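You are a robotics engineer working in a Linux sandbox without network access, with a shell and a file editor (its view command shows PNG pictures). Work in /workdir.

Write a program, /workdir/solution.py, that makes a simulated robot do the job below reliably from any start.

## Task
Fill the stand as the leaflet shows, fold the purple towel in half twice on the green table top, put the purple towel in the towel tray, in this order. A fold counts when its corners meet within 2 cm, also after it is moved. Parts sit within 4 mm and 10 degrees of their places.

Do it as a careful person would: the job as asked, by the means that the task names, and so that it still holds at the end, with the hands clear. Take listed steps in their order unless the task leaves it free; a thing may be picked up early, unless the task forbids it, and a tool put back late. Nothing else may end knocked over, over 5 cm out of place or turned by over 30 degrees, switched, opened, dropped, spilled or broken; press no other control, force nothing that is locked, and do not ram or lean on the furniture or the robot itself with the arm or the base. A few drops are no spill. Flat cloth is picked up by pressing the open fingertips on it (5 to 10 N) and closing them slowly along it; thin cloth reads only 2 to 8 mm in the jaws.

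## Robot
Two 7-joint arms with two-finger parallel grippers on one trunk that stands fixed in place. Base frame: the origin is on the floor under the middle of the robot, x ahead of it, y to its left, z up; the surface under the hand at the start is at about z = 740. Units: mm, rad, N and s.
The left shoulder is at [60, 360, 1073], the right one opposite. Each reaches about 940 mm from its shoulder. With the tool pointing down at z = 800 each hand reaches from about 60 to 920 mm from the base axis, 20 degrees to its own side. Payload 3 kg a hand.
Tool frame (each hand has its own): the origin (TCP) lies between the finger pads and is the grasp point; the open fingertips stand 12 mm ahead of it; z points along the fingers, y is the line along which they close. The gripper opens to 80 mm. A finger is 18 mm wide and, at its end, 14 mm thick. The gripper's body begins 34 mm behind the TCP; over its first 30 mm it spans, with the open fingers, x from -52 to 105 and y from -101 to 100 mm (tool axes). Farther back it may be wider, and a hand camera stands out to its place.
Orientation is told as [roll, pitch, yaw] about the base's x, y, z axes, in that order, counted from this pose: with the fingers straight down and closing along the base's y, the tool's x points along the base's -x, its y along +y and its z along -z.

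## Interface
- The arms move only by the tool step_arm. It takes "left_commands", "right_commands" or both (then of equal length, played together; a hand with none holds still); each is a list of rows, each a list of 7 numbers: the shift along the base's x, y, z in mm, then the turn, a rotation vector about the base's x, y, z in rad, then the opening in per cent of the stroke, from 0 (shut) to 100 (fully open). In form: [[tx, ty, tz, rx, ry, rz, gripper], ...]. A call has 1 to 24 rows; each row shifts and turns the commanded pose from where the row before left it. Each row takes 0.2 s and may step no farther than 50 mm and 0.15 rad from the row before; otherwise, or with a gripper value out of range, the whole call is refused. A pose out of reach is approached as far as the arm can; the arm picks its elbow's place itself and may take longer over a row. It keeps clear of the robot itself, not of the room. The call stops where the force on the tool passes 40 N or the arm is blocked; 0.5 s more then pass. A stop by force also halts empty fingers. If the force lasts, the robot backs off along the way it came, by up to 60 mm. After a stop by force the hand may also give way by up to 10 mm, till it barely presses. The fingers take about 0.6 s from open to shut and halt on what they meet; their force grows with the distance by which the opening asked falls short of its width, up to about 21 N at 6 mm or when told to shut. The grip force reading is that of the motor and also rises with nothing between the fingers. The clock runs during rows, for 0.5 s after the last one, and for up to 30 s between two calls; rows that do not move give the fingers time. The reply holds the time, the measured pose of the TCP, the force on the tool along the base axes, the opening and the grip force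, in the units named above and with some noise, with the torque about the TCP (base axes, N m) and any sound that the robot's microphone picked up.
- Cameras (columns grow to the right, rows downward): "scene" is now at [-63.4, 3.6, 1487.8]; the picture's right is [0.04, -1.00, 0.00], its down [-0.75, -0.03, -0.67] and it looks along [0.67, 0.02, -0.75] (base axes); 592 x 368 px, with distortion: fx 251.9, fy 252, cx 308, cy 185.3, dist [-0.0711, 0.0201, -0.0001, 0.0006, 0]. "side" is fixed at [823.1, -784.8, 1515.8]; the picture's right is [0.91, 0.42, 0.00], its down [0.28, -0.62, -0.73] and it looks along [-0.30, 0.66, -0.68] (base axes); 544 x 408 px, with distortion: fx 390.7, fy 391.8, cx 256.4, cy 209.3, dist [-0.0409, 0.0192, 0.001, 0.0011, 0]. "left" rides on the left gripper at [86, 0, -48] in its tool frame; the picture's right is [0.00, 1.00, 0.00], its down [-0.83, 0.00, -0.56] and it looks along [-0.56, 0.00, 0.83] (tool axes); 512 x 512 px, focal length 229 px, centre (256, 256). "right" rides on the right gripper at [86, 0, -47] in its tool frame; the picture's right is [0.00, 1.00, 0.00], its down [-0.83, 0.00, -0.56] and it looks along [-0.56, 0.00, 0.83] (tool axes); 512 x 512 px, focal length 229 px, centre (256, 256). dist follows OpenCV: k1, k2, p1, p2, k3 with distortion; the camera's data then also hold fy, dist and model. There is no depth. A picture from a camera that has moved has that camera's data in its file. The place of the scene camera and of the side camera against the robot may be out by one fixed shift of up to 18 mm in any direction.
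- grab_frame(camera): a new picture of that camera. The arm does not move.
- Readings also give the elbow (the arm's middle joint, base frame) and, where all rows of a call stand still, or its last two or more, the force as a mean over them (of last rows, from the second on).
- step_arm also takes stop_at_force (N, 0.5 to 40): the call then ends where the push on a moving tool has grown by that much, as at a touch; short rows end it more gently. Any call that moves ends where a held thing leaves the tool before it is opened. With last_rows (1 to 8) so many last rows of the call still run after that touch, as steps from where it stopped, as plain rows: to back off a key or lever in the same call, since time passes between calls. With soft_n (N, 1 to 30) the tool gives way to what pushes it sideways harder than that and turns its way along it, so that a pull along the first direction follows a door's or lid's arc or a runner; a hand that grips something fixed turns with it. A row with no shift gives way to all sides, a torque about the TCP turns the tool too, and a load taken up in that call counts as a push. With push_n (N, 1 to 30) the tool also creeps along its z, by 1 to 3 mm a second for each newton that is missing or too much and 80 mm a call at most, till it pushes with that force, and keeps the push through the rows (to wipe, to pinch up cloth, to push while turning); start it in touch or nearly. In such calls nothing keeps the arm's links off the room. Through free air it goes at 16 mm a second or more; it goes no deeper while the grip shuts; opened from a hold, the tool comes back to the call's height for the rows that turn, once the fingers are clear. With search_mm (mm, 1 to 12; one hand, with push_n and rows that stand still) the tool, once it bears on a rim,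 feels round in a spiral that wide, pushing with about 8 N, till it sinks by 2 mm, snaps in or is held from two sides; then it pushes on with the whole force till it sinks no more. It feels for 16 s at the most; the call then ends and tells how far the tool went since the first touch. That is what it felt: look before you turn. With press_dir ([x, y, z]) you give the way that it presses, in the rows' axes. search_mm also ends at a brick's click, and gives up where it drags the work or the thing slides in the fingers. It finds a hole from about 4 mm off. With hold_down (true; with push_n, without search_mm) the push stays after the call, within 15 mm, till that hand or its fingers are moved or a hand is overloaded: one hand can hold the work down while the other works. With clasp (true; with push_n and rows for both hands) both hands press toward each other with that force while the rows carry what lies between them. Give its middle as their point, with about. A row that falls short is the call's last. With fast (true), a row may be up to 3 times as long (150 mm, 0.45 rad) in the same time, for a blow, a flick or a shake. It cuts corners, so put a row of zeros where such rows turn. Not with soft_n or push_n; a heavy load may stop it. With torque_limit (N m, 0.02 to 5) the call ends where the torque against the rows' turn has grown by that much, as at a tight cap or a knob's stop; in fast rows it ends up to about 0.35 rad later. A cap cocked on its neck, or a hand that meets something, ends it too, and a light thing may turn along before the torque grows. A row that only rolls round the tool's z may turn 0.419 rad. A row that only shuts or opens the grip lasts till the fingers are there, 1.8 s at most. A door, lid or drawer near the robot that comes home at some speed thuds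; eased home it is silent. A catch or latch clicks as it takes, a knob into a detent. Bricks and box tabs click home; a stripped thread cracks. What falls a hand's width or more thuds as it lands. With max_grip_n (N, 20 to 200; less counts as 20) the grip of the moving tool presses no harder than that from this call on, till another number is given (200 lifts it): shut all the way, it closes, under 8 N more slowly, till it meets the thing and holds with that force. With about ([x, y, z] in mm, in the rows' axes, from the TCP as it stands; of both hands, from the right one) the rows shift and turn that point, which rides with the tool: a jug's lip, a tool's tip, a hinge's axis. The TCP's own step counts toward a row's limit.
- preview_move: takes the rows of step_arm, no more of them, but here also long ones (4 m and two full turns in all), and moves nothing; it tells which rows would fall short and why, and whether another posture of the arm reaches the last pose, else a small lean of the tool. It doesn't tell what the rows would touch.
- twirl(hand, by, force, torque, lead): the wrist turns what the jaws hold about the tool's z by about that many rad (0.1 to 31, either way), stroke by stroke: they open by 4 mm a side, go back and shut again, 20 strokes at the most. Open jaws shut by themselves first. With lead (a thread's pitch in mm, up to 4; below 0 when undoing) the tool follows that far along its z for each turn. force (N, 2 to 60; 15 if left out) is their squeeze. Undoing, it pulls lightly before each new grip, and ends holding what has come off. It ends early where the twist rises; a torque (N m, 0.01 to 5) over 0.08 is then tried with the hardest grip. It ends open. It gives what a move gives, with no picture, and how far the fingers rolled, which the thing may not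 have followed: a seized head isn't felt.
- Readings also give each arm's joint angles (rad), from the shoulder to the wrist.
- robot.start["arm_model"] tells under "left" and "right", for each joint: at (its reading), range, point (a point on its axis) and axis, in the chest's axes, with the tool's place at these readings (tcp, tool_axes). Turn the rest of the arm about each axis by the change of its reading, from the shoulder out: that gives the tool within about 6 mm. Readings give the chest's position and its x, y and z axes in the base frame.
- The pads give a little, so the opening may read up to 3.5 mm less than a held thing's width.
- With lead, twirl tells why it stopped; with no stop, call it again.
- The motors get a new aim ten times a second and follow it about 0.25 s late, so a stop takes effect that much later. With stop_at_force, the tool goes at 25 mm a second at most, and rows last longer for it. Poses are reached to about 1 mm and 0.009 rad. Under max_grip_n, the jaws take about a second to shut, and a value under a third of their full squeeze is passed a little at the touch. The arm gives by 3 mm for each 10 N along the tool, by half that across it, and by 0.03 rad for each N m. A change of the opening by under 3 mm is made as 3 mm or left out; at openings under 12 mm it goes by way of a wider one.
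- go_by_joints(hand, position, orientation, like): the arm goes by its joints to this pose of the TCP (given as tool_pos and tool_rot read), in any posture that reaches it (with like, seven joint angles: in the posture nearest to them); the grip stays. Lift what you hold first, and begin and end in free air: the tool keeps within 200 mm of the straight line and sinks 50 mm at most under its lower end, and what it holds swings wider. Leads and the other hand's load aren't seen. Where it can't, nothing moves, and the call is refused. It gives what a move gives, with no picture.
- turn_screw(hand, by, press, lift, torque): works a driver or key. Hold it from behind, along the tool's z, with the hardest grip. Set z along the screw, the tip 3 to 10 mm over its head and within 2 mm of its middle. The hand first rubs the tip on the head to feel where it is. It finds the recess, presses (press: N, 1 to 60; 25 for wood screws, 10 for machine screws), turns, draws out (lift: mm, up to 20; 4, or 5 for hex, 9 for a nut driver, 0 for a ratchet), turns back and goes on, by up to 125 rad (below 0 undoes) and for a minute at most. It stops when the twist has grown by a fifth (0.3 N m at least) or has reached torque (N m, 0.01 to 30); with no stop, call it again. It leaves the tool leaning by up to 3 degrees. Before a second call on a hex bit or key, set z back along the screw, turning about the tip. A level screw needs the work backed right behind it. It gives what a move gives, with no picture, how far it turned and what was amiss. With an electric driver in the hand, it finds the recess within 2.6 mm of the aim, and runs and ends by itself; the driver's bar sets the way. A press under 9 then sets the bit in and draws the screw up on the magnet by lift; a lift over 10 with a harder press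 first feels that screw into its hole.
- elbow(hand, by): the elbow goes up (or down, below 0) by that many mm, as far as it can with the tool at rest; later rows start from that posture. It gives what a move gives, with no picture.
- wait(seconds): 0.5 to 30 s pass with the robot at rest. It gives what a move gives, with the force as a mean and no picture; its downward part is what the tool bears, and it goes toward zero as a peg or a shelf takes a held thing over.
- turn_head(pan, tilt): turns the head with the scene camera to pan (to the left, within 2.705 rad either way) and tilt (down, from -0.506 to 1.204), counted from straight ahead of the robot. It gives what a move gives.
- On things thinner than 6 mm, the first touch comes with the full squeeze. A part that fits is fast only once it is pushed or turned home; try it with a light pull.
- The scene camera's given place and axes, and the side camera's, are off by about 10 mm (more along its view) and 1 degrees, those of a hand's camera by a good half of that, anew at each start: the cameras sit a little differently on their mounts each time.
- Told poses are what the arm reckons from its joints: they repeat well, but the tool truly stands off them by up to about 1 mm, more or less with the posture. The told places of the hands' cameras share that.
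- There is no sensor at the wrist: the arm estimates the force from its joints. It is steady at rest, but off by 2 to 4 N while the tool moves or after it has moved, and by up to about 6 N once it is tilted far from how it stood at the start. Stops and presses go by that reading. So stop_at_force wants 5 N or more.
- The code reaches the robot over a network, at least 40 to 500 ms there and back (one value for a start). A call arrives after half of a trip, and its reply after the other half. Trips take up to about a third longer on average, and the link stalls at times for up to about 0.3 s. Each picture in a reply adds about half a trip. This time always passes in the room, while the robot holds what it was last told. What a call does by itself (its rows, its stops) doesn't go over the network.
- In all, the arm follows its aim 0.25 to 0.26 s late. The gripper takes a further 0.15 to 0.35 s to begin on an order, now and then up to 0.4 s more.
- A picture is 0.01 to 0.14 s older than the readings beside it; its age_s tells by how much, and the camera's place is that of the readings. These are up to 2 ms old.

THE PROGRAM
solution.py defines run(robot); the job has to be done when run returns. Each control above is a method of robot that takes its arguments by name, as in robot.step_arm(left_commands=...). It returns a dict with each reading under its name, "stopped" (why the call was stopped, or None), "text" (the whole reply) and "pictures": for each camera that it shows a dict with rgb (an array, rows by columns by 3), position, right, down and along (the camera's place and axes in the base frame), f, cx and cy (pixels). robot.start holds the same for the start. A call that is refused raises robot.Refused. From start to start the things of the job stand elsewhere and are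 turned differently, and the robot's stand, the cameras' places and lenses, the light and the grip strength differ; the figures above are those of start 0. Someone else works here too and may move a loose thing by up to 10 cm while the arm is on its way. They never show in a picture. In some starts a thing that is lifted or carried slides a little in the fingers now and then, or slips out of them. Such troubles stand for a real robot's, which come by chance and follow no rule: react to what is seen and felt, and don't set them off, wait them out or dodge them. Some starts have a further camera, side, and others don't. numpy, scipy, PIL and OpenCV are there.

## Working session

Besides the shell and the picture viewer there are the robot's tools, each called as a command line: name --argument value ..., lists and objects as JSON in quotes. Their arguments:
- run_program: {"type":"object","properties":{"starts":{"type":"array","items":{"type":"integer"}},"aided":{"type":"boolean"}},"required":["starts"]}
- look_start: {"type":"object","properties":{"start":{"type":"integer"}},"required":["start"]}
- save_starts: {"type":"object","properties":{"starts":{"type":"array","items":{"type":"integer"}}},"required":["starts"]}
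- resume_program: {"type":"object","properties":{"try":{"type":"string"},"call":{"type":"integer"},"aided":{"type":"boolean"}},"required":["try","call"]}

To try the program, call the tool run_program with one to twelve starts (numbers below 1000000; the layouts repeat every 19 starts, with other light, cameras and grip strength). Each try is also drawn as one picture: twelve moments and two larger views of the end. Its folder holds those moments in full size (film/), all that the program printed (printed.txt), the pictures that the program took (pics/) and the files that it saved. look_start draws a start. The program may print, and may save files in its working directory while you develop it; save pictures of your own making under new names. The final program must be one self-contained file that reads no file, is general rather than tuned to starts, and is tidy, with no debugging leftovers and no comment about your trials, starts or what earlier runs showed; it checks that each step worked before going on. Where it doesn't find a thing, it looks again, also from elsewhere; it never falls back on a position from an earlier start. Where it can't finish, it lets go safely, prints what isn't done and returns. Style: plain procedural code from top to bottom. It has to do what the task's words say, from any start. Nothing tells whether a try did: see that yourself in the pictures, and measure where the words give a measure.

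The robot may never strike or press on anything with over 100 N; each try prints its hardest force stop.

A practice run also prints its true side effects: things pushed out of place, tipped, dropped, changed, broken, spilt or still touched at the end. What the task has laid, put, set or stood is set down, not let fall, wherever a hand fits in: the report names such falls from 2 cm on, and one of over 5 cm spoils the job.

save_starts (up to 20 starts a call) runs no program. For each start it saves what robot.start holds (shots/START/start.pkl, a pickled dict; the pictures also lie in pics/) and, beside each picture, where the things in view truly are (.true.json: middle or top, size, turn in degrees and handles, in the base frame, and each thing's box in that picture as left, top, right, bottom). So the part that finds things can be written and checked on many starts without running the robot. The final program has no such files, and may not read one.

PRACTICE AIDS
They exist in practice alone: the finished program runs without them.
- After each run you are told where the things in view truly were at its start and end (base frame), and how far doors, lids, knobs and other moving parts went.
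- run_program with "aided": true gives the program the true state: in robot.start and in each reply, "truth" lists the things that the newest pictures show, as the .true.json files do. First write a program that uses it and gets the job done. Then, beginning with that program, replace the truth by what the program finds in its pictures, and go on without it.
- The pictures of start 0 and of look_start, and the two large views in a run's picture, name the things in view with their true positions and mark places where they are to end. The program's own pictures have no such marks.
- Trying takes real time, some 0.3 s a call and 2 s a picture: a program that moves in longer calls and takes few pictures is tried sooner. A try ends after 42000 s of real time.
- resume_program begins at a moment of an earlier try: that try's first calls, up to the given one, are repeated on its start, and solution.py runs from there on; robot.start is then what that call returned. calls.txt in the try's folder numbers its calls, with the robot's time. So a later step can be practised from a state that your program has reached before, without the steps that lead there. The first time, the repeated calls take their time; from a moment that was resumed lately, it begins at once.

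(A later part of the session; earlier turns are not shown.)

```bash
cd /workdir && cat src/p4_spread.py
```

```text
# ---------------------------------------------------------------- seeing the towel

TOWEL_LENGTH, TOWEL_WIDTH = 457.0, 274.0
DIAGONAL = float(np.hypot(TOWEL_LENGTH, TOWEL_WIDTH))
STRIP, PACKET = (136.0, 453.0), (138.0, 228.0)
CELL = 2.0
SPACING = 3.0


def even_outline(points):
    """A closed line as evenly spaced points, counterclockwise."""
    points = gaussian_filter1d(points, 1.0, axis=0, mode="wrap")
    points = points if cv2.contourArea(points.astype(np.float32), True) > 0 else points[::-1]
    points = np.vstack([points, points[:1]])
    lengths = np.r_[0, np.cumsum(np.linalg.norm(np.diff(points, axis=0), axis=1))]
    marks = np.arange(0, lengths[-1], SPACING)
    return np.c_[np.interp(marks, lengths, points[:, 0]), np.interp(marks, lengths, points[:, 1])]


def fit_line(points):
    """The direction of the best line, from the first point to the last, and the scatter about it."""
    _, spread, directions = np.linalg.svd(points - points.mean(axis=0))
    return directions[0] * np.sign(directions[0] @ (points[-1] - points[0])), spread[1] / np.sqrt(len(points))


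def outline_corners(outline, cloth):
    """Where the outline juts out: the tip, its angle and legs, the way inward and how unlike a flat corner it is."""
    back, ahead = np.roll(outline, 12, axis=0) - outline, np.roll(outline, -12, axis=0) - outline
    angles = (np.arctan2(back[:, 1], back[:, 0]) - np.arctan2(ahead[:, 1], ahead[:, 0])) % (2 * np.pi)
    corners = []
    for index in np.flatnonzero((angles == minimum_filter1d(angles, 21, mode="wrap")) & (angles < 2.4)):
        legs, scatter = zip(*(fit_line(np.take(outline, index + way * np.arange(3, 24), axis=0, mode="wrap"))
                              for way in (1, -1)))
        near = cloth[np.linalg.norm(cloth - outline[index], axis=1) < 60]
        corners.append(SimpleNamespace(tip=outline[index], angle=angles[index], legs=legs,
                                       inward=unit(near.mean(axis=0) - outline[index]),
                                       flaw=abs(legs[0] @ legs[1]) / 0.3 + max(scatter) / 3))
    return corners


def towel_shape(scene, views, z=TABLE + 4):
    """What the views show of the towel from above, at this height; None where they show none."""
    (x0, y0), (x1, y1) = scene.table
    xs, ys = np.arange(x0 - 40, x1, CELL), np.arange(y0, y1, CELL)
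    cells = lattice(xs, ys).reshape(len(xs), len(ys), 2)
    tint = np.fmin.reduce([sample(view, view.tone[..., :2].min(axis=2), at_height(cells, z)) for view in views])
    patch = binary_fill_holes(largest_patch(tint > 0.24))
    if patch.sum() * CELL ** 2 < 5000:
        return None
    fine = cv2.resize(patch.astype(np.uint8) * 255, None, fx=4, fy=4, interpolation=cv2.INTER_LINEAR) > 127
    border = max(cv2.findContours(fine.astype(np.uint8), cv2.RETR_EXTERNAL, cv2.CHAIN_APPROX_NONE)[0], key=len)
    outline = even_outline(cells[0, 0] + CELL * (border[::4, 0, ::-1] - 1.5) / 4)
    cloth = cells[patch]
    place, half = best_rectangle(outline)
    return SimpleNamespace(views=views, outline=outline, cloth=cloth, middle=cloth.mean(axis=0), place=place,
                           size=2 * half, area=len(cloth) * CELL ** 2, corners=outline_corners(outline, cloth),
                           whole=np.isfinite(tint[binary_dilation(patch)]).all())


def best_rectangle(outline):
    """The rectangle that fits the outline: its place, with y along its length, and its half sizes."""
    middle, sizes, degrees = cv2.minAreaRect(outline.astype(np.float32))
    yaw = near_angle(np.radians(degrees) + (np.pi / 2 if sizes[0] > sizes[1] else 0), 0.0, np.pi)
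    fit = least_squares(lambda v: np.max(np.abs(turned(outline - v[:2], -v[2])) - v[3:], axis=1),
                        [*middle, yaw, min(sizes) / 2, max(sizes) / 2], loss="soft_l1", x_scale=[1, 1, 0.01, 1, 1])
    return fit.x[:3], fit.x[3:]


def rectangle_corners(towel):
    """The outline's four corners: near and far at its right end, near and far at its left end."""
    corners = []
    for along, across in lattice([-1, 1], [-1, 1]):
        index = np.argmax(towel.outline @ turned((across, along), towel.place[2]))
        legs = [np.take(towel.outline, index + way * np.arange(3, 12), axis=0, mode="wrap") for way in (1, -1)]
        local = [turned(leg - towel.place[:2], -towel.place[2]) for leg in legs]
        side, end = local if along * across < 0 else local[::-1]
        corners.append(placed((side[:, 0].mean(), end[:, 1].mean()), towel.place))
    return np.reshape(corners, (2, 2, 2))


def raggedness(towel):
    """How far the outline and its rectangle lie from each other at the worst."""
    local, half = turned(towel.outline - towel.place[:2], -towel.place[2]), towel.size / 2
    at_corners = np.linalg.norm(local - lattice([-1, 1], [-1, 1])[:, None] * half, axis=2).min(axis=1)
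    return max(np.abs(np.max(np.abs(local) - half, axis=1)).max(), at_corners.max())


def lies_flat(towel):
    return np.abs(towel.size - (TOWEL_WIDTH, TOWEL_LENGTH)).max() < 10 and raggedness(towel) < 12


def edge_share(towel, start, end):
    """The share of the line between two points along which an edge of the cloth shows."""
    across = np.arange(-20, 21, 2.0)[:, None] * heading(bearing(end - start) + np.pi / 2)
    probes = at_height(np.linspace(start, end, 36)[3:-3, None] + across, TABLE + 8)
    values = np.array([sample(view, view.tone[..., 2], probes) for view in towel.views])
    return np.mean(np.any(np.abs(values[..., 2:] - values[..., :-2]) > 0.07, axis=(0, 2)))


def within_reach(hand, pose):
    """The pose, shifted toward the shoulder or away from it as far as the arm needs."""
    for _ in range(40):
        outward = pose[:2] - shoulder(hand)[:2]
        if reach_margin(hand, pose) < 10:
            pose = shifted(pose, 10 * unit(outward) * np.sign(400 - np.linalg.norm(outward)))
    return pose


def see_towel(bot, scene, z=TABLE + 4):
    """Look at the towel from above with both hands."""
    views = []
    for shift in (0, 0, -120, 120):
        middle = scene.towel[:, :2].mean(axis=0) if len(scene.towel) else np.array([520.0, -50.0])
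        spots = {hand: middle + (60 + shift, 170 * SIDE[hand]) for hand in HANDS}
        travel(bot, {hand: within_reach(hand, pose_at(spots[hand], 1110, 0.0, 0.3)) for hand in HANDS}, opening=STROKE)
        views += [look(bot, hand) for hand in HANDS]
        towel = towel_shape(scene, views, z)
        scene.towel = at_height(towel.cloth[::40], TABLE + 10) if towel else np.zeros((0, 3))
        if towel and towel.whole:
            follow_furnishings(scene, views)
            return towel
    raise Unfinished("the towel was not found")


# ---------------------------------------------------------------- handling cloth

TOUCH = TABLE + 15
PINCH_GAP = 42.0
FOLD_GAP = 48.0
CLOSING_STEP = 3.6
HEM = PINCH_GAP / 2 + 10
INSET = 22.0
DRAG = 55.0
LEAN, STEEP_LEAN = 0.28, 0.44
STILL = np.zeros(2)


def holding(bot):
    """The hands that have something between their shut fingers."""
    return [hand for hand in HANDS if not bot.opening[hand] and finger_gap(bot, hand) > 1.2]


def pinch(bot, poses, gap=PINCH_GAP, inward=STILL):
    """Press the open fingertips on the cloth and close them along it; the one that lies inward stays in place."""
    if not travel(bot, {hand: raised(pose, 25) for hand, pose in poses.items()}, opening=gap):
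        return
    move(bot, poses, step=5, stop_at_force=7, max_grip_n=200)
    set_fingers(bot, poses, [gap] * 5, push_n=8)
    while gap > 0 and not set_fingers(bot, poses, [*np.arange(gap - CLOSING_STEP, 5, -CLOSING_STEP), 0],
                                      inward * CLOSING_STEP / 2, push_n=8):
        gap = min(gap - 2 * CLOSING_STEP, max(finger_gap(bot, hand) for hand in poses))
    set_fingers(bot, poses, [0])


def take_hold(bot, scene, poses, inward):
    """Pinch with each hand, going farther inward where it gets no cloth; tells whether all hold some."""
    points = obstacles(scene)
    for deeper, wider, turn in ((0, 0, 0.0), (10, 8, 0.0), (22, 16, 0.5)):
        tries = {hand: shifted(pose, deeper * inward[hand]) + [0, 0, 0, turn * SIDE[hand], 0, 0]
                 for hand, pose in poses.items() if hand not in holding(bot)}
        if tries and hands_fit(tries, points, 5, PINCH_GAP + wider):
            pinch(bot, tries, PINCH_GAP + wider)
            move(bot, {hand: raised(tool_pose(bot, hand), 15) for hand in tries})
    return set(poses) <= set(holding(bot))


def release(bot, hands, forward=STILL, gap=PINCH_GAP, draw_back=25.0):
    """Open the fingers, with the rear one staying in place, and lift them off the cloth."""
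    set_fingers(bot, hands, np.linspace(4, gap + 8, 5)[1:], forward * (gap / 2 - 4) / 4)
    poses = {hand: tool_pose(bot, hand) for hand in hands}
    backs = {hand: pose - np.r_[draw_back * tool_axes(pose)[:, 2], 0, 0, 0] for hand, pose in poses.items()}
    move(bot, {hand: [back, at_level(back, max(back[2], TRAVEL))] for hand, back in backs.items()}, step=30)


def give_up_hold(bot):
    """Lower what the hands still hold until it bears on something, and open them."""
    poses = {hand: tool_pose(bot, hand) for hand in holding(bot)}
    if poses:
        lows = {hand: pose_at(pose, min(pose[2], TABLE + 140), pose[3]) for hand, pose in poses.items()}
        move(bot, lows, step=30)
        move(bot, {hand: at_level(pose, TABLE + 30) for hand, pose in lows.items()}, step=5, stop_at_force=7)
    shut = [hand for hand in HANDS if not bot.opening[hand]]
    if shut:
        release(bot, shut, gap=min(max(PINCH_GAP, *(finger_gap(bot, hand) for hand in shut)), STROKE - 8))


def drape_way(end, forward, hang):
    """The poses that lay cloth, which hangs this far down from the hand, by drawing it forward to the end."""
    run = hang + DRAG - (end[2] - TABLE)
    stations = ((run + 55, hang + 24), (run, hang), (run - 60, hang - 25), (run - 110, hang - 60))
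    return np.array([at_level(shifted(end, -back * forward), TABLE + height) for back, height in stations] + [end])


def roll_toward(pose, way):
    """The sign of the roll that points the fingers this way."""
    return np.sign(heading(pose[3] + np.pi / 2) @ way)


def edge_poses(mat, across, span, z, lean=LEAN):
    """Both hands on a line along the mat, closing across it, with their cameras outward."""
    return {hand: pose_at(placed((across, SIDE[hand] * span / 2), mat), z, mat[2] - SIDE[hand] * np.pi / 2, lean)
            for hand in HANDS}


def hands_fit(poses, points, room, gap=PINCH_GAP):
    return all(can_take(hand, pose) and clearance(pose, gap, points) > room for hand, pose in poses.items())


def ways_fit(ways, points, room, gap=PINCH_GAP):
    return all(hands_fit({hand: pose}, points, room, gap) for hand in ways for pose in ways[hand])


def choose_mat(scene, width, near_length, far_length, workable):
    """A roomy, workable place for a towel of this size, with y along its near and its far side."""
    points = obstacles(scene)
    plan_view = points[np.unique(np.round(points[:, :2] / 12), axis=0, return_index=True)[1], :2]
    corners = np.array([(-width, near_length), (-width, -near_length), (width, far_length), (width, -far_length)]) / 2
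    front, back = max(scene.table[0, 0], 235), scene.table[1, 0]

    def rate(spots, yaw):
        local = turned(plan_view, -yaw) - turned(spots, -yaw)[:, None]
        length = (near_length + far_length) / 2 + (far_length - near_length) * local[..., 0] / width
        room = np.maximum(np.abs(local[..., 0]) - width / 2, np.abs(local[..., 1]) - length / 2).min(axis=1)
        tips = spots[:, None] + turned(corners, yaw)
        off_shoulders = np.linalg.norm(np.abs(tips) - shoulder("left")[:2], axis=2) - 250
        room = np.minimum(room, np.min([tips[..., 0] - front, back - tips[..., 0], off_shoulders], axis=(0, 2)))
        worth = (np.minimum(room, 35) + 2 * np.minimum(room, 10) - 20 * abs(yaw)
                 - 0.07 * np.linalg.norm(spots - (front + 190, 0), axis=1))
        return [(value, np.r_[spot, yaw]) for value, spot in zip(worth, spots)]

    def best(options):
        mats = (mat for _, mat in sorted(options, key=lambda option: -option[0])[:2500])
        return next((mat for mat in mats if workable(mat, points)), None)

    spots = lattice(np.arange(front + width / 2, 760, 15), np.arange(-210, 211, 15))
    rough = best([option for yaw in np.radians(np.arange(-30, 31, 10)) for option in rate(spots, yaw)])
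    if rough is None:
        raise Unfinished("there is no room for the towel")
    return best([option for turn in (-0.09, 0, 0.09) for option in rate(spots_round(rough, 24, 3), rough[2] + turn)])


# ---------------------------------------------------------------- spreading the towel

EDGE_SPAN, DIAGONAL_SPAN = TOWEL_LENGTH - 2 * INSET, DIAGONAL - 70
LAST_HEIGHT, LAST_ROLL = 45.0, 0.5


def span_of(bot):
    return np.linalg.norm(tool_pose(bot, "left")[:3] - tool_pose(bot, "right")[:3])


def spreading_ways(mat, lead, span):
    """Ways that lay the hanging towel forward (lead 1) or backward (-1) on the mat.

    At their end the fingers point ahead, so that the hem beyond them isn't tucked under.
    """
    forward, ways = lead * heading(mat[2]), {}
    for hand, end in edge_poses(mat, lead * (TOWEL_WIDTH / 2 - HEM - 12), span, TABLE + LAST_HEIGHT).items():
        way = drape_way(end, forward, TOWEL_WIDTH - HEM + 20)
        way = np.insert(way, 4, 0.4 * way[3] + 0.6 * way[4], axis=0)
        way[4:, 5] = LAST_ROLL * roll_toward(end, forward)
        ways[hand] = [within_reach(hand, pose) for pose in way[:-1]] + [way[-1]]
    return ways


def lay_between_hands(bot, mat, lead, longest):
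    """Draw the towel taut between both hands, hanging free, and lay it down."""
    def starts(span):
        return {hand: way[0] for hand, way in spreading_ways(mat, lead, span).items()}

    poses = {hand: tool_pose(bot, hand) for hand in HANDS}
    move(bot, {hand: [at_level((3 * poses[hand] + start) / 4, max(poses[hand][2], TABLE + 170)), start]
               for hand, start in starts(min(span_of(bot), longest) - 8).items()}, step=30)
    taut = len(holding(bot)) < 2 or not move(bot, starts(longest), step=2.5, stop_at_force=6)
    ways = spreading_ways(mat, lead, span_of(bot) - 8 * taut)
    for stage in (slice(None), slice(-2, None)):
        if move(bot, {hand: way[stage] for hand, way in ways.items()}, step=22):
            release(bot, HANDS, lead * heading(mat[2]))
            return


def corner_pose(scene, hand, spot, yaw, turns=(0, 0.3, -0.3, 0.6, -0.6)):
    """A pose to pinch at the spot with about this yaw that keeps clear of other things; None if there is none."""
    points = obstacles(scene)
    tries = [pose_at(spot, TOUCH, wrist_yaw(hand, spot, yaw + turn), lean)
             for turn in turns for lean in (LEAN, 0.0, STEEP_LEAN)]
    return next((pose for pose in tries if hands_fit({hand: pose}, points, 10)), None)


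def tip_pose(scene, hand, corner):
    """A pose to pinch across a corner, if it can be with the camera toward the tip."""
    return corner_pose(scene, hand, corner.tip + 40 * corner.inward, bearing(corner.inward),
                       (0, 0.4, -0.4, 0.8, -0.8, np.pi, np.pi + 0.5, np.pi - 0.5))


def plan_edges(scene, towel):
    """Pairs of corners that look like the ends of a long edge, the best first, with the poses to pinch them."""
    plans = []
    for right, left in permutations(towel.corners, 2):
        chord = left.tip - right.tip
        distance, along = np.linalg.norm(chord), unit(chord)
        flat = [corner for corner, way in ((right, along), (left, -along))
                if corner.flaw < 1.4 and max(leg @ way for leg in corner.legs) > 0.97]
        if not (flat and along[1] > 0.55 and -75 < distance - TOWEL_LENGTH < 25):
            continue
        forward = turned(along, -np.pi / 2)
        lead = -np.sign(flat[0].inward @ forward)
        corners, poses = {"left": left, "right": right}, {}
        for hand, corner in corners.items():
            square = -SIDE[hand] * INSET * along - lead * HEM * forward
            spot = corner.tip + (square if corner.flaw < 1.4 else 40 * corner.inward)
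            poses[hand] = corner_pose(scene, hand, spot, bearing(-SIDE[hand] * along))
        if all(pose is not None for pose in poses.values()):
            worth = 3 * edge_share(towel, right.tip, left.tip) + len(flat) - abs(distance - TOWEL_LENGTH) / 60
            plans.append(SimpleNamespace(worth=worth, poses=poses, lead=lead,
                                         inward={hand: corner.inward for hand, corner in corners.items()}))
    return sorted(plans, key=lambda plan: -plan.worth)


def lay_by_edge(bot, scene, plan):
    """Take the towel by the ends of a long edge and lay it open."""
    def workable(mat, points):
        lines = (edge_poses(mat, across, EDGE_SPAN, TOUCH) for across in np.array([-1, 0, 1]) * (TOWEL_WIDTH / 2 - HEM))
        return (all(hands_fit(line, points, 6) for line in lines)
                and ways_fit(spreading_ways(mat, plan.lead, EDGE_SPAN), points, 5))

    mat = choose_mat(scene, TOWEL_WIDTH, TOWEL_LENGTH, TOWEL_LENGTH, workable)
    if take_hold(bot, scene, plan.poses, plan.inward):
        scene.towel = at_height(mat[None, :2], TABLE)
        lay_between_hands(bot, mat, plan.lead, EDGE_SPAN)


def take_corner(bot, scene, corners):
    """Pinch the first of the corners that a hand can get at; returns that hand, or None."""
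    for corner in corners:
        for hand in HANDS if corner.tip[1] > 60 else HANDS[::-1]:
            pose = tip_pose(scene, hand, corner)
            if pose is not None:
                park(bot, [OTHER[hand]])
                return hand if take_hold(bot, scene, {hand: pose}, {hand: corner.inward}) else None
    raise Unfinished("no corner of the towel is in reach")


def trail(bot, hand, mat, hang, last_height):
    """Hang the towel from the hand and lower it along the mat, so that its lowest tip trails; returns the way forward."""
    forward, now = SIDE[hand] * heading(mat[2] + np.pi / 2), tool_pose(bot, hand)
    way = drape_way(pose_at(mat[:2] + 130 * forward, TABLE + last_height, mat[2] - SIDE[hand] * np.pi / 2), forward, hang)
    way += within_reach(hand, way[0]) - way[0]
    move(bot, {hand: [raised(now, 80), at_level((now + way[0]) / 2, TABLE + 400), way[0]]}, step=30)
    move(bot, {hand: way[1:]}, step=22)
    return forward


def hindmost(corners, forward):
    return sorted(corners, key=lambda corner: corner.tip @ forward + 25 * corner.angle)


def take_trailing_tip(bot, scene, hand, forward):
    """Pinch the tip that trails behind the other hand, if it lies far enough behind."""
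    held = tool_pose(bot, OTHER[hand])
    over_tip = pose_at(held[:2] - 280 * forward, TABLE + 220, wrist_yaw(hand, held, held[3] + np.pi))
    if not travel(bot, {hand: within_reach(hand, over_tip)}, opening=STROKE):
        return False
    lying = towel_shape(scene, [look(bot, hand)], TABLE + 8)
    for corner in hindmost(lying.corners if lying else [], forward):
        pose = tip_pose(scene, hand, corner)
        if (held[:2] - corner.tip) @ forward > 145 and pose is not None:
            return take_hold(bot, scene, {hand: pose}, {hand: corner.inward})
    return False


def lay_by_diagonal(bot, scene, towel):
    """Take the towel by two opposite corners and lay it down.

    Wherever it hangs from, its lowest tip is a true corner; if it hangs short, that tip is taken instead.
    """
    mat = choose_mat(scene, TOWEL_WIDTH, DIAGONAL, DIAGONAL - 140,
                     lambda mat, points: ways_fit(spreading_ways(mat, -1, DIAGONAL_SPAN), points, 10))
    corners = sorted(towel.corners, key=lambda corner: 15 * corner.angle - np.linalg.norm(corner.tip - towel.middle))
    for _ in range(3):
        hand = take_corner(bot, scene, corners)
        if not hand:
            return
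        scene.towel = at_height(mat[None, :2], TABLE)
        forward = trail(bot, hand, mat, DIAGONAL - 25, 290)
        if hand not in holding(bot):
            return
        if take_trailing_tip(bot, scene, OTHER[hand], forward):
            lay_between_hands(bot, mat, -1, DIAGONAL_SPAN)
            return
        park(bot, [OTHER[hand]])
        trail(bot, hand, mat, 330, 45)
        give_up_hold(bot)
        corners = hindmost(see_towel(bot, scene).corners, forward)


def hem_poses(scene, towel):
    """Both hands on the middles of the flat towel's short hems; None if they don't fit there."""
    right, left = rectangle_corners(towel).mean(axis=1)
    line, span = np.r_[(right + left) / 2, bearing(left - right) - np.pi / 2], np.linalg.norm(left - right) - 2 * INSET
    tries = [edge_poses(line, 0, span, TOUCH, lean) for lean in (LEAN, STEEP_LEAN)]
    return next((poses for poses in tries if hands_fit(poses, obstacles(scene), 6, FOLD_GAP)), None)


def spread_towel(bot, scene):
    """Lift and lay the towel by its corners until it lies flat, with room to fold it.

    Held by two opposite corners it comes to lie folded along the diagonal, which shows the ends of a long edge.
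    Held by those it comes to lie open.
    """
    best_share, idle = 0.0, 0
    for _ in range(16):
        towel = see_towel(bot, scene)
        if lies_flat(towel) and hem_poses(scene, towel):
            return towel
        share = towel.area / (TOWEL_LENGTH * TOWEL_WIDTH)
        best_share, idle = (share, 0) if share > best_share + 0.04 else (best_share, idle + 1)
        plans = plan_edges(scene, towel) if idle < (2 if share < 0.8 else 6) else []
        if plans:
            lay_by_edge(bot, scene, plans[0])
        else:
            lay_by_diagonal(bot, scene, towel)
            best_share = 0.0
        give_up_hold(bot)
    raise Unfinished("the towel could not be spread")
```

```bash
cd /workdir && cat src/p5_fold.py src/p9_run.py src/dev.py src/state.py | cut -c1-220; cat t9.py
```

```text
# ---------------------------------------------------------------- folding the towel

SKEW = 0.25
HEM_GAP = 50.0
CREASE_GAP = 70.0
FLIP_BEYOND = 4.0
TRAY_ROLL = 0.0


def folds_shown(towel):
    """How often the towel lies folded in half with its layers even; 0 for any other shape."""
    for folds, size in ((1, STRIP), (2, PACKET)):
        if np.all(np.abs(towel.size - size) < (9, 14)) and raggedness(towel) < 18:
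            return folds
    return 0


def layered_ways(ends, forward, hang, roll, last_roll=0.6):
    """Ways that lay hanging layers down evenly: the hands roll against the bend that would stagger them."""
    ways = {hand: drape_way(end, forward, hang) for hand, end in ends.items()}
    for way in ways.values():
        way[:, 5] = roll_toward(way[0], -forward) * np.minimum((way[:, 2] - TABLE) / 82, [roll] * 4 + [last_roll])
        way[0, 2] += 8
    return ways


def way_forward(ways):
    way = next(iter(ways.values()))
    return unit(way[-1, :2] - way[0, :2])


def lay_fits(ways, points, gap):
    """Whether the hands keep clear of the points along their ways and as they open at the end."""
    opened = {hand: shifted(way[-1], (gap / 2 - 4) * way_forward(ways)) for hand, way in ways.items()}
    return hands_fit(opened, points, 3, gap + 8) and ways_fit(ways, points, 5, 20)


def choose_lay(bot, scene, options, gap):
    """The first pair of picks and ways that the hands can follow clear of other things, or None."""
    points = obstacles(scene)
    for picks, ways in options:
        if lay_fits(ways, points, gap):
            park(bot, set(HANDS) - set(ways))
            if can_follow(bot, {hand: [picks[hand], at_level(picks[hand], way[0, 2]), *way] for hand, way in ways.items()}):
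                return picks, ways
    return None


def lay_layers(bot, scene, ways, gap):
    """Lift what the hands hold until it hangs free, lay it down along the ways and let go."""
    lifts = {hand: [at_level(tool_pose(bot, hand), way[0, 2] + 10), way[0]] for hand, way in ways.items()}
    if set(ways) <= set(holding(bot)) and move(bot, lifts, step=25):
        move(bot, {hand: way[1:] for hand, way in ways.items()}, step=20)
        scene.crease_side = way_forward(ways)
        scene.towel = np.array([at_height((way[2, :2] + way[-1, :2]) / 2, TABLE) for way in ways.values()])
        if all(arrived(bot, hand, way[-1], 10) for hand, way in ways.items()):
            release(bot, ways, scene.crease_side, gap)


def strip_ways(mat, lead, span, roll):
    """Ways that lay the towel, hanging from its middle line, on the mat with that line forward (lead 1) or backward."""
    return layered_ways(edge_poses(mat, 53 * lead, span, TABLE + 40), lead * heading(mat[2]), 128, roll)


def flip_way(own_end, other_end, crease_side):
    """The pose to pinch one end of the strip, and then the way over to its other end."""
    along, half = unit(other_end - own_end), np.linalg.norm(other_end - own_end) / 2
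    middle, yaw = (own_end + other_end) / 2 - 12 * crease_side, near_angle(bearing(along) - np.pi / 2, 0.0, np.pi)
    way = [pose_at(middle - (half + 5 - HEM_GAP / 2) * along, TABLE + 18, yaw)]
    ahead = roll_toward(way[0], along)
    way[0][5] = 0.12 * ahead
    for angle in np.radians([12, 30, 60, 90, 120, 145, 162, 174]):
        radius = (half + 5 - HEM_GAP) * (1 - 0.1 * np.sin(angle) ** 2 - 0.05 * abs(np.sin(2 * angle)))
        height = 10 + radius * np.sin(angle)
        roll = np.clip(np.pi / 2 - angle, *np.array([-1, 1]) * min(0.5, height / 75))
        tips = pose_at(middle + (FLIP_BEYOND * angle / np.pi - radius * np.cos(angle)) * along, TABLE + height,
                       yaw, 0.0, roll * ahead)
        way.append(tips - np.r_[12 * tool_axes(tips)[:, 2], 0, 0, 0])
    return np.array(way)


def flip_fits(hand, way, points, room):
    opened = shifted(way[-1], 26 * way_forward({hand: way}))
    return hands_fit({hand: opened}, points, room, 68) and ways_fit({hand: way[:-1]}, points, room, HEM_GAP)


def crease_poses(crease, side, points):
    """Poses of the right hand across the folded towel's crease, with the outer finger on the table beyond it."""
    spot, yaw = crease - (CREASE_GAP / 2 - 6) * side, bearing(side) - np.pi / 2
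    poses = [pose_at(spot, TABLE + 24, wrist_yaw("right", spot, yaw + turn), 0.0, roll)
             for turn, roll in ((0.0, -0.2), (np.pi, 0.2))]
    return [pose for pose in sorted(poses, key=lambda pose: abs(pose[3])) if hands_fit({"right": pose}, points, 5, CREASE_GAP)]


def flipping_hand(mat, points):
    """The hand that can fold a strip that lies about on the mat, so that it can be taken up then; or None."""
    for hand in HANDS[::-1]:
        side = SIDE[hand] * heading(mat[2] + np.pi / 2)
        ways = (flip_way(mat[:2] + half * side, mat[:2] - half * side, 1.5 * lead * heading(mat[2]))
                for half in (STRIP[1] / 2 + 14, STRIP[1] / 2) for lead in (-1, 1))
        if all(flip_fits(hand, way, points, 6) for way in ways) and crease_poses(mat[:2] + (20, 20), side, points):
            return hand
    return None


def fold_lengthwise(bot, scene, towel):
    """Lift the towel by the middles of its short hems, so that its halves hang side by side, and lay it down.

    The hands pinch a little askew. That shifts the upper half toward the end that will stay on the table,
    which makes up for its shorter way round the inside of the next fold.
    """
    hems = hem_poses(scene, towel)
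    span = np.linalg.norm(hems["left"][:2] - hems["right"][:2]) + 2
    mat = choose_mat(scene, *STRIP, STRIP[1], lambda mat, points: (
        lay_fits(strip_ways(mat, -1, span, 1.1), points, PINCH_GAP) and flipping_hand(mat, points)))
    scene.flipper = flipping_hand(mat, obstacles(scene))
    options = (({hand: pose - [0, 0, 0, lead * SIDE[scene.flipper] * SKEW, 0, 0] for hand, pose in hems.items()},
                strip_ways(mat, lead, span, roll)) for roll in (1.1, 0.8, 0.4) for lead in (-1, 1))
    plan = choose_lay(bot, scene, options, PINCH_GAP)
    if plan:
        pinch(bot, plan[0], FOLD_GAP)
        lay_layers(bot, scene, plan[1], PINCH_GAP)
    return bool(plan)


def fold_crosswise(bot, scene, strip):
    """Pinch up one end of the strip and lay it over onto the other."""
    hand = scene.flipper
    own_end, other_end = rectangle_corners(strip).mean(axis=1)[::-SIDE[hand]]
    way, along = flip_way(own_end, other_end, scene.crease_side), unit(other_end - own_end)
    if not flip_fits(hand, way, obstacles(scene), 1):
        return False
    park(bot, [OTHER[hand]])
    pinch(bot, {hand: way[0]}, HEM_GAP, along)
    if holding(bot) and move(bot, {hand: way[1:-1]}, step=22) and move(bot, {hand: way[-1]}, step=12):
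        release(bot, [hand], along, 60, draw_back=0)
        scene.crease_side, scene.towel = -along, at_height([other_end - 110 * along], TABLE)
    return True


# ---------------------------------------------------------------- putting the towel in the tray

def tray_options(scene, picks, side):
    """Picks, and ways that lay the towel along the tray with the same face up; cramped ways come last."""
    along = heading(scene.tray.place[2] + np.pi / 2)
    for most_shift, last_roll, pick, forward in product((1, 45), (0.55, 0.3), picks, sorted((along, -along), key=tuple)):
        spot = scene.tray.place[:2] + 64 * forward
        end = pose_at(spot, TRAY_FLOOR + 48, wrist_yaw("right", spot, pick[3] + bearing(forward) - bearing(side)))
        way = layered_ways({"right": end}, forward, 207, TRAY_ROLL, last_roll)["right"]
        shift = within_reach("right", way[0]) - way[0]
        if np.linalg.norm(shift) < most_shift:
            way[:2] += shift
            yield {"right": pick}, {"right": way}


def carry_to_tray(bot, scene, packet):
    """Take all four layers at the crease, look whether the tray is still in its place and lay them in it."""
    side = heading(near_angle(packet.place[2] + np.pi / 2, bearing(scene.crease_side), np.pi))
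    picks = crease_poses(packet.place[:2] + packet.size[1] / 2 * side, side, obstacles(scene))
    plan = choose_lay(bot, scene, tray_options(scene, picks, side), 44)
    if not plan:
        return False
    picks, ways = plan
    pinch(bot, picks, CREASE_GAP)
    now, start = tool_pose(bot, "right"), ways["right"][0]
    hanging = pose_at(now[:2] - 110 * side, start[2] + 40, now[3])
    over_tray = pose_at(start[:2], hanging[2], start[3])
    if holding(bot) and move(bot, {"right": [raised(now, 60), hanging, over_tray]}, step=24):
        planned_for = scene.tray.place
        follow_furnishings(scene, [look(bot, "right")])
        if scene.tray.place is not planned_for:
            plan = choose_lay(bot, scene, tray_options(scene, [over_tray], way_forward(ways)), 44)
        if plan:
            lay_layers(bot, scene, plan[1], 44)
    return True


def lies_in_tray(scene, towel):
    return inside(towel.outline, scene.tray.place, 110, 150).all()


def fold_and_stow(bot, scene):
    """Take the next step with the towel and look at it, until it lies folded twice in the tray."""
    folds = 0
    for _ in range(16):
        towel = towel if folds else spread_towel(bot, scene)
        tried = (fold_lengthwise, fold_crosswise, carry_to_tray)[folds](bot, scene, towel)
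        give_up_hold(bot)
        towel = see_towel(bot, scene, TABLE + (7, 12, 16)[folds])
        folds = min(folds_shown(towel), folds + 1) if tried else 0
        if folds == 2 and lies_in_tray(scene, towel):
            return
    raise Unfinished("the towel does not lie folded in the tray")
# ---------------------------------------------------------------- the job

def begin(robot):
    bot = SimpleNamespace(robot=robot, reply=robot.start, opening={hand: STROKE for hand in HANDS},
                          table_tone={hand: np.array([-0.13, -0.23, 4.87]) for hand in HANDS},
                          mount_error={hand: np.zeros(6) for hand in HANDS})
    scene = SimpleNamespace(table=None, stand=STAND, tray=TRAY, leaflet=LEAFLET, parts=leaflet_parts(),
                            towel=np.zeros((0, 3)), crease_side=None, flipper=None)
    for part in scene.parts:
        part.place, part.stance, part.seated, part.lift = None, part.stances[0], False, 0.0
    return bot, scene


def run(robot):
    bot, scene = begin(robot)
    steps = [(look_round, "finding the things"), (fill_stand, "filling the stand"),
             (fold_and_stow, "folding the towel and putting it in the tray"), (fill_stand, "a last look at the stand")]
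    try:
        while steps:
            steps[0][0](bot, scene)
            steps.pop(0)
    except (Unfinished, robot.Refused) as trouble:
        print(f"Stopped: {trouble}. Not done: {'; '.join(name for _, name in steps)}.")
        give_up_hold(bot)
    park(bot, HANDS)


# ======== dev tail
import os as _os, time as _time, pickle as _pickle, traceback as _tb, functools as _ft
np.set_printoptions(precision=2, suppress=True, linewidth=200)
_D = dict(t0=_time.time(), t=0.0, pics=[], truth={}, depth=0, n=0)
_TRY, _START = (int(v) for v in _os.path.basename(_os.getcwd()).split('_start')) if '_start' in _os.getcwd() else (0, 0)
def log(*a):
    with open("log.txt", "a") as f: print(f"[{_D['n']}] {_D['t']:.0f}/{_time.time()-_D['t0']:.0f}", "  " * _D['depth'], *a, file=f)
def _truth(r):
    for x in r.get('truth') or []:
        if 'centre' in x or x['name'] not in _D['truth']: _D['truth'][x['name']] = x
class _Proxy:
    def __init__(s, r): s._r = r; s.start = r.start; s.Refused = r.Refused; _truth(r.start); _D['t'] = r.start['t']
    def __getattr__(s, name):
        def call(**k):
            _D['n'] += 1
            if _D['t'] > globals().get('_CAP', 1e9): raise RuntimeError('time cap')
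            try: r = getattr(s._r, name)(**k)
            except s._r.Refused as e:
                log('REFUSED', name, str(e)[:200]); raise
            _truth(r); _D['t'] = r.get('t', _D['t'])
            if name == 'grab_frame':
                _D['pics'].append(dict(hand=k['camera'], pic=r['pictures'][k['camera']], truth=r.get('truth'), n=_D['n'], gap=_D.get('gap', {}).get(k['camera'], 80),
                                       reply={a:b for a,b in _D['bot'].reply.items() if a not in ('pictures','truth','arm_model')}, mount=_D['bot'].mount_error.get(k['camera']) if 'bot' in _D else None))
                log('pic', len(_D['pics']) - 1, k['camera'])
            elif name == 'preview_move':
                if 'short' in r['text']: log('preview', r['text'][:220])
            else:
                _D['gap'] = {h: r[h + '_finger_gap'] for h in HANDS}
                hs = [h for h in HANDS if h + '_commands' in k or k.get('hand') == h]
                extra = {a: b for a, b in k.items() if 'commands' not in a and name == 'step_arm'}
                log('.', name if name != 'step_arm' else len(k[hs[0] + '_commands']), extra or '', *[f"{h[0]} {r[h+'_tool_pos']} {np.array(r[h+'_tool_rot'])[::-1]} F{r[h+'_contact_force']} g{r[h+'_finger_gap']}" for h in
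                    *[l[:200] for l in r['text'].split('\n') if 'sound' in l.lower() or 'search' in l.lower() or 'heard' in l.lower()])
            return r
        return call
def _short(v):
    if isinstance(v, SimpleNamespace):
        if hasattr(v, 'name'): return v.name
        if hasattr(v, 'robot') or hasattr(v, 'parts') or hasattr(v, 'rgb') or hasattr(v, 'points') or hasattr(v, 'cloth'): return ''
        return '{' + ' '.join(f'{a}={_short(b)}' for a, b in vars(v).items()) + '}'
    if isinstance(v, np.ndarray): return str(v) if v.size <= 12 else f'<{v.shape}>'
    if isinstance(v, (list, tuple)): return '(' + ' '.join(_short(x) for x in v[:6]) + ')'
    if isinstance(v, dict): return '{' + ' '.join(f'{a}:{_short(b)}' for a, b in v.items()) + '}'
    if isinstance(v, float): return f'{v:.2f}'
    return str(v)
def _trace(*names):
    for name in names:
        if name not in globals(): continue
        def wrap(f, name=name):
            def g(*a, **k):
                log('>', name, *[_short(x) for x in a]); _D['depth'] += 1
                try: r = f(*a, **k)
                finally: _D['depth'] -= 1
                log('<', name, _short(r)); return r
            return g
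        globals()[name] = wrap(globals()[name])
def _result(*names):
    for name in names:
        if name not in globals(): continue
        def wrap(f, name=name):
            def g(*a, **k):
                t = _time.process_time(); r = f(*a, **k); log('=', name, _short(r), f'{_time.process_time()-t:.1f}s'); return r
            return g
        globals()[name] = wrap(globals()[name])
_NAMES = {'stand': 'guest stand', 'tray': 'towel tray', 'beaker': 'guest beaker', 'shampoo': 'small shampoo bottle', 'bath foam': 'small bath foam bottle', 'lotion': 'small lotion bottle', 'soap': 'guest soap'}
def _check(name, things):
    f = globals()[name]
    def g(*a, **k):
        r = f(*a, **k)
        for th in things(*a):
            t = _D['truth'].get(_NAMES.get(th.name))
            if t and th.place is not None: log('   err', th.name, th.place[:2] - t['centre'][:2], round(float(np.degrees(near_angle(th.place[2] - np.radians(t['yaw']), 0, np.pi))), 1), 'z', t['foot_top_z'], 'tilt', t['ti
        return r
    globals()[name] = g
_check('look_round', lambda b, s: [s.stand, s.tray, *s.parts]); _check('inspect_part', lambda b, s, p: [p]); _check('measure_stand', lambda b, s, p: [s.stand])
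def _towel():
    t = _D['truth'].get('purple towel')
    if t: log('   TOWEL', [[int(v) for v in c] for c in t['own_corners']], 'open', t['lies_open'], 'top', t['top_z'])
_shape = towel_shape
def towel_shape(*a, **k):
    r = _shape(*a, **k); _towel()
    if r:
        log('   seen', round(r.area), [(c.tip.round().astype(int).tolist(), round(float(c.angle), 1), round(float(c.flaw), 1)) for c in r.corners])
        log('   rect', r.place, r.size, round(float(raggedness(r)), 1))
    return r
_trace('spread_towel', 'pinch', 'take_hold', 'lay_between_hands', 'take_corner', 'take_lowest_tip', 'release', 'fold_lengthwise', 'fold_crosswise', 'carry_to_tray', 'lay_layers', 'give_up_hold', 'watch_tray')
_result('folds_shown', 'lies_in_tray', 'sits_in_stand', 'choose_mat', 'plan_edges', 'edge_share', 'note_place')
_trace('look_round', 'seat_part', 'pick_part', 'insert_part', 'set_down', 'inspect_part', 'straighten')
_result('find', 'fit_edges', 'calibrate', 'choose_move', 'find_table')
_begin = begin
def begin(robot):
    bot, scene = _begin(robot); _D['bot'], _D['scene'] = bot, scene; return bot, scene
_run = run
def run(robot):
    try: (globals().get('dev_run') or _run)(_Proxy(robot))
    except Exception: log(_tb.format_exc()); print(_tb.format_exc()[-600:])
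    finally:
        log('mount', _D['bot'].mount_error if 'bot' in _D else '')
        _pickle.dump(_D['pics'], open('pics.pkl', 'wb'))

_STATE = {
    2: dict(mount={'left': [5.88, -2.26, -5.59, -0.13, -8.3, 11.51], 'right': [3.0, -0.63, 14.47, 1.37, 2.83, -0.39]}, stand=[628.0, 390.0, 0.5934119456780721], tray=[603.0, -534.0, -2.0420352248333655], leaflet=[816.715
    0: dict(mount={'left': [-5.85, -4.64, -2.16, -2.21, 17.34, -2.26], 'right': [0.26, 0.52, -1.62, -1.27, -3.87, 14.01]}, stand=[617.0, 362.0, -0.6457718232379019], tray=[656.0, -424.0, -1.3439035240356338], leaflet=[78
    10: dict(mount={'left': [-1.31, -1.12, -3.33, 8.96, -12.13, -1.16], 'right': [0.65, 1.06, 3.94, -5.45, 0.89, -3.17]}, stand=[474.0, 355.0, 0.5934119456780721], tray=[478.0, -371.0, -1.7278759594743862], leaflet=[622.
}
def restore(robot):
    bot, scene = begin(robot); S = _STATE[_START]
    bot.mount_error = {h: np.array(v) for h, v in S['mount'].items()}
    bot.opening = {h: (0.0 if finger_gap(bot, h) < 25 else finger_gap(bot, h)) for h in HANDS}
    scene.stand.place, scene.tray.place, scene.leaflet.place = (np.array(S[k], float) for k in ('stand', 'tray', 'leaflet'))
    c = np.array(S['top']); scene.table = np.array([c - [360, 690], c + [360, 690]])
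    for p in scene.parts: p.place, p.seated, p.lift = seat_of(scene, p), True, 6.
    return bot, scene
exec(open("off.py").read())
import collections
pos=collections.defaultdict(list); neg=collections.defaultdict(list)
for d in sorted(glob.glob('runs/00[89]_start*/pics.pkl'))+sorted(glob.glob('runs/02[79]_start*/pics.pkl'))+sorted(glob.glob('runs/03[2-9]_start*/pics.pkl')):
    run,i=d.split('/')[1].split('_start'); i=int(i)
    P=runpics(i,run); bot,scene=true_scene(i%19)
    for k,p in enumerate(P):
        if p['hand']!='left' or k<12 and run in('008','009','029'): continue
        v=None
        for b in scene.parts[4:]:
            t=[t for t in p['truth'] or [] if t['name']==NAMES[b.name]]
            if not t: continue
            c=np.array(t[0]['centre'],float); o=np.array(p['pic']['position'])
            if np.linalg.norm(o[:2]-c[:2])>30 or o[2]>960 or p.get('gap',80)<70: continue
            v=v or views_of(bot,[p])[0]; lift=6.0*(c[2]>754 and t[0]['tilt']<20); r=[]
            for st in b.stances:
                pl,sc=find([v],st.look,spots_round(c,45,3),3,lift); pl,_,ag=fit_edges(v,st.edges,pl,lift); r.append((round(float(sc),2),round(float(ag),2)))
            print(run,i,k,'tilt',t[0]['tilt'],'z',c[2],r)
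```

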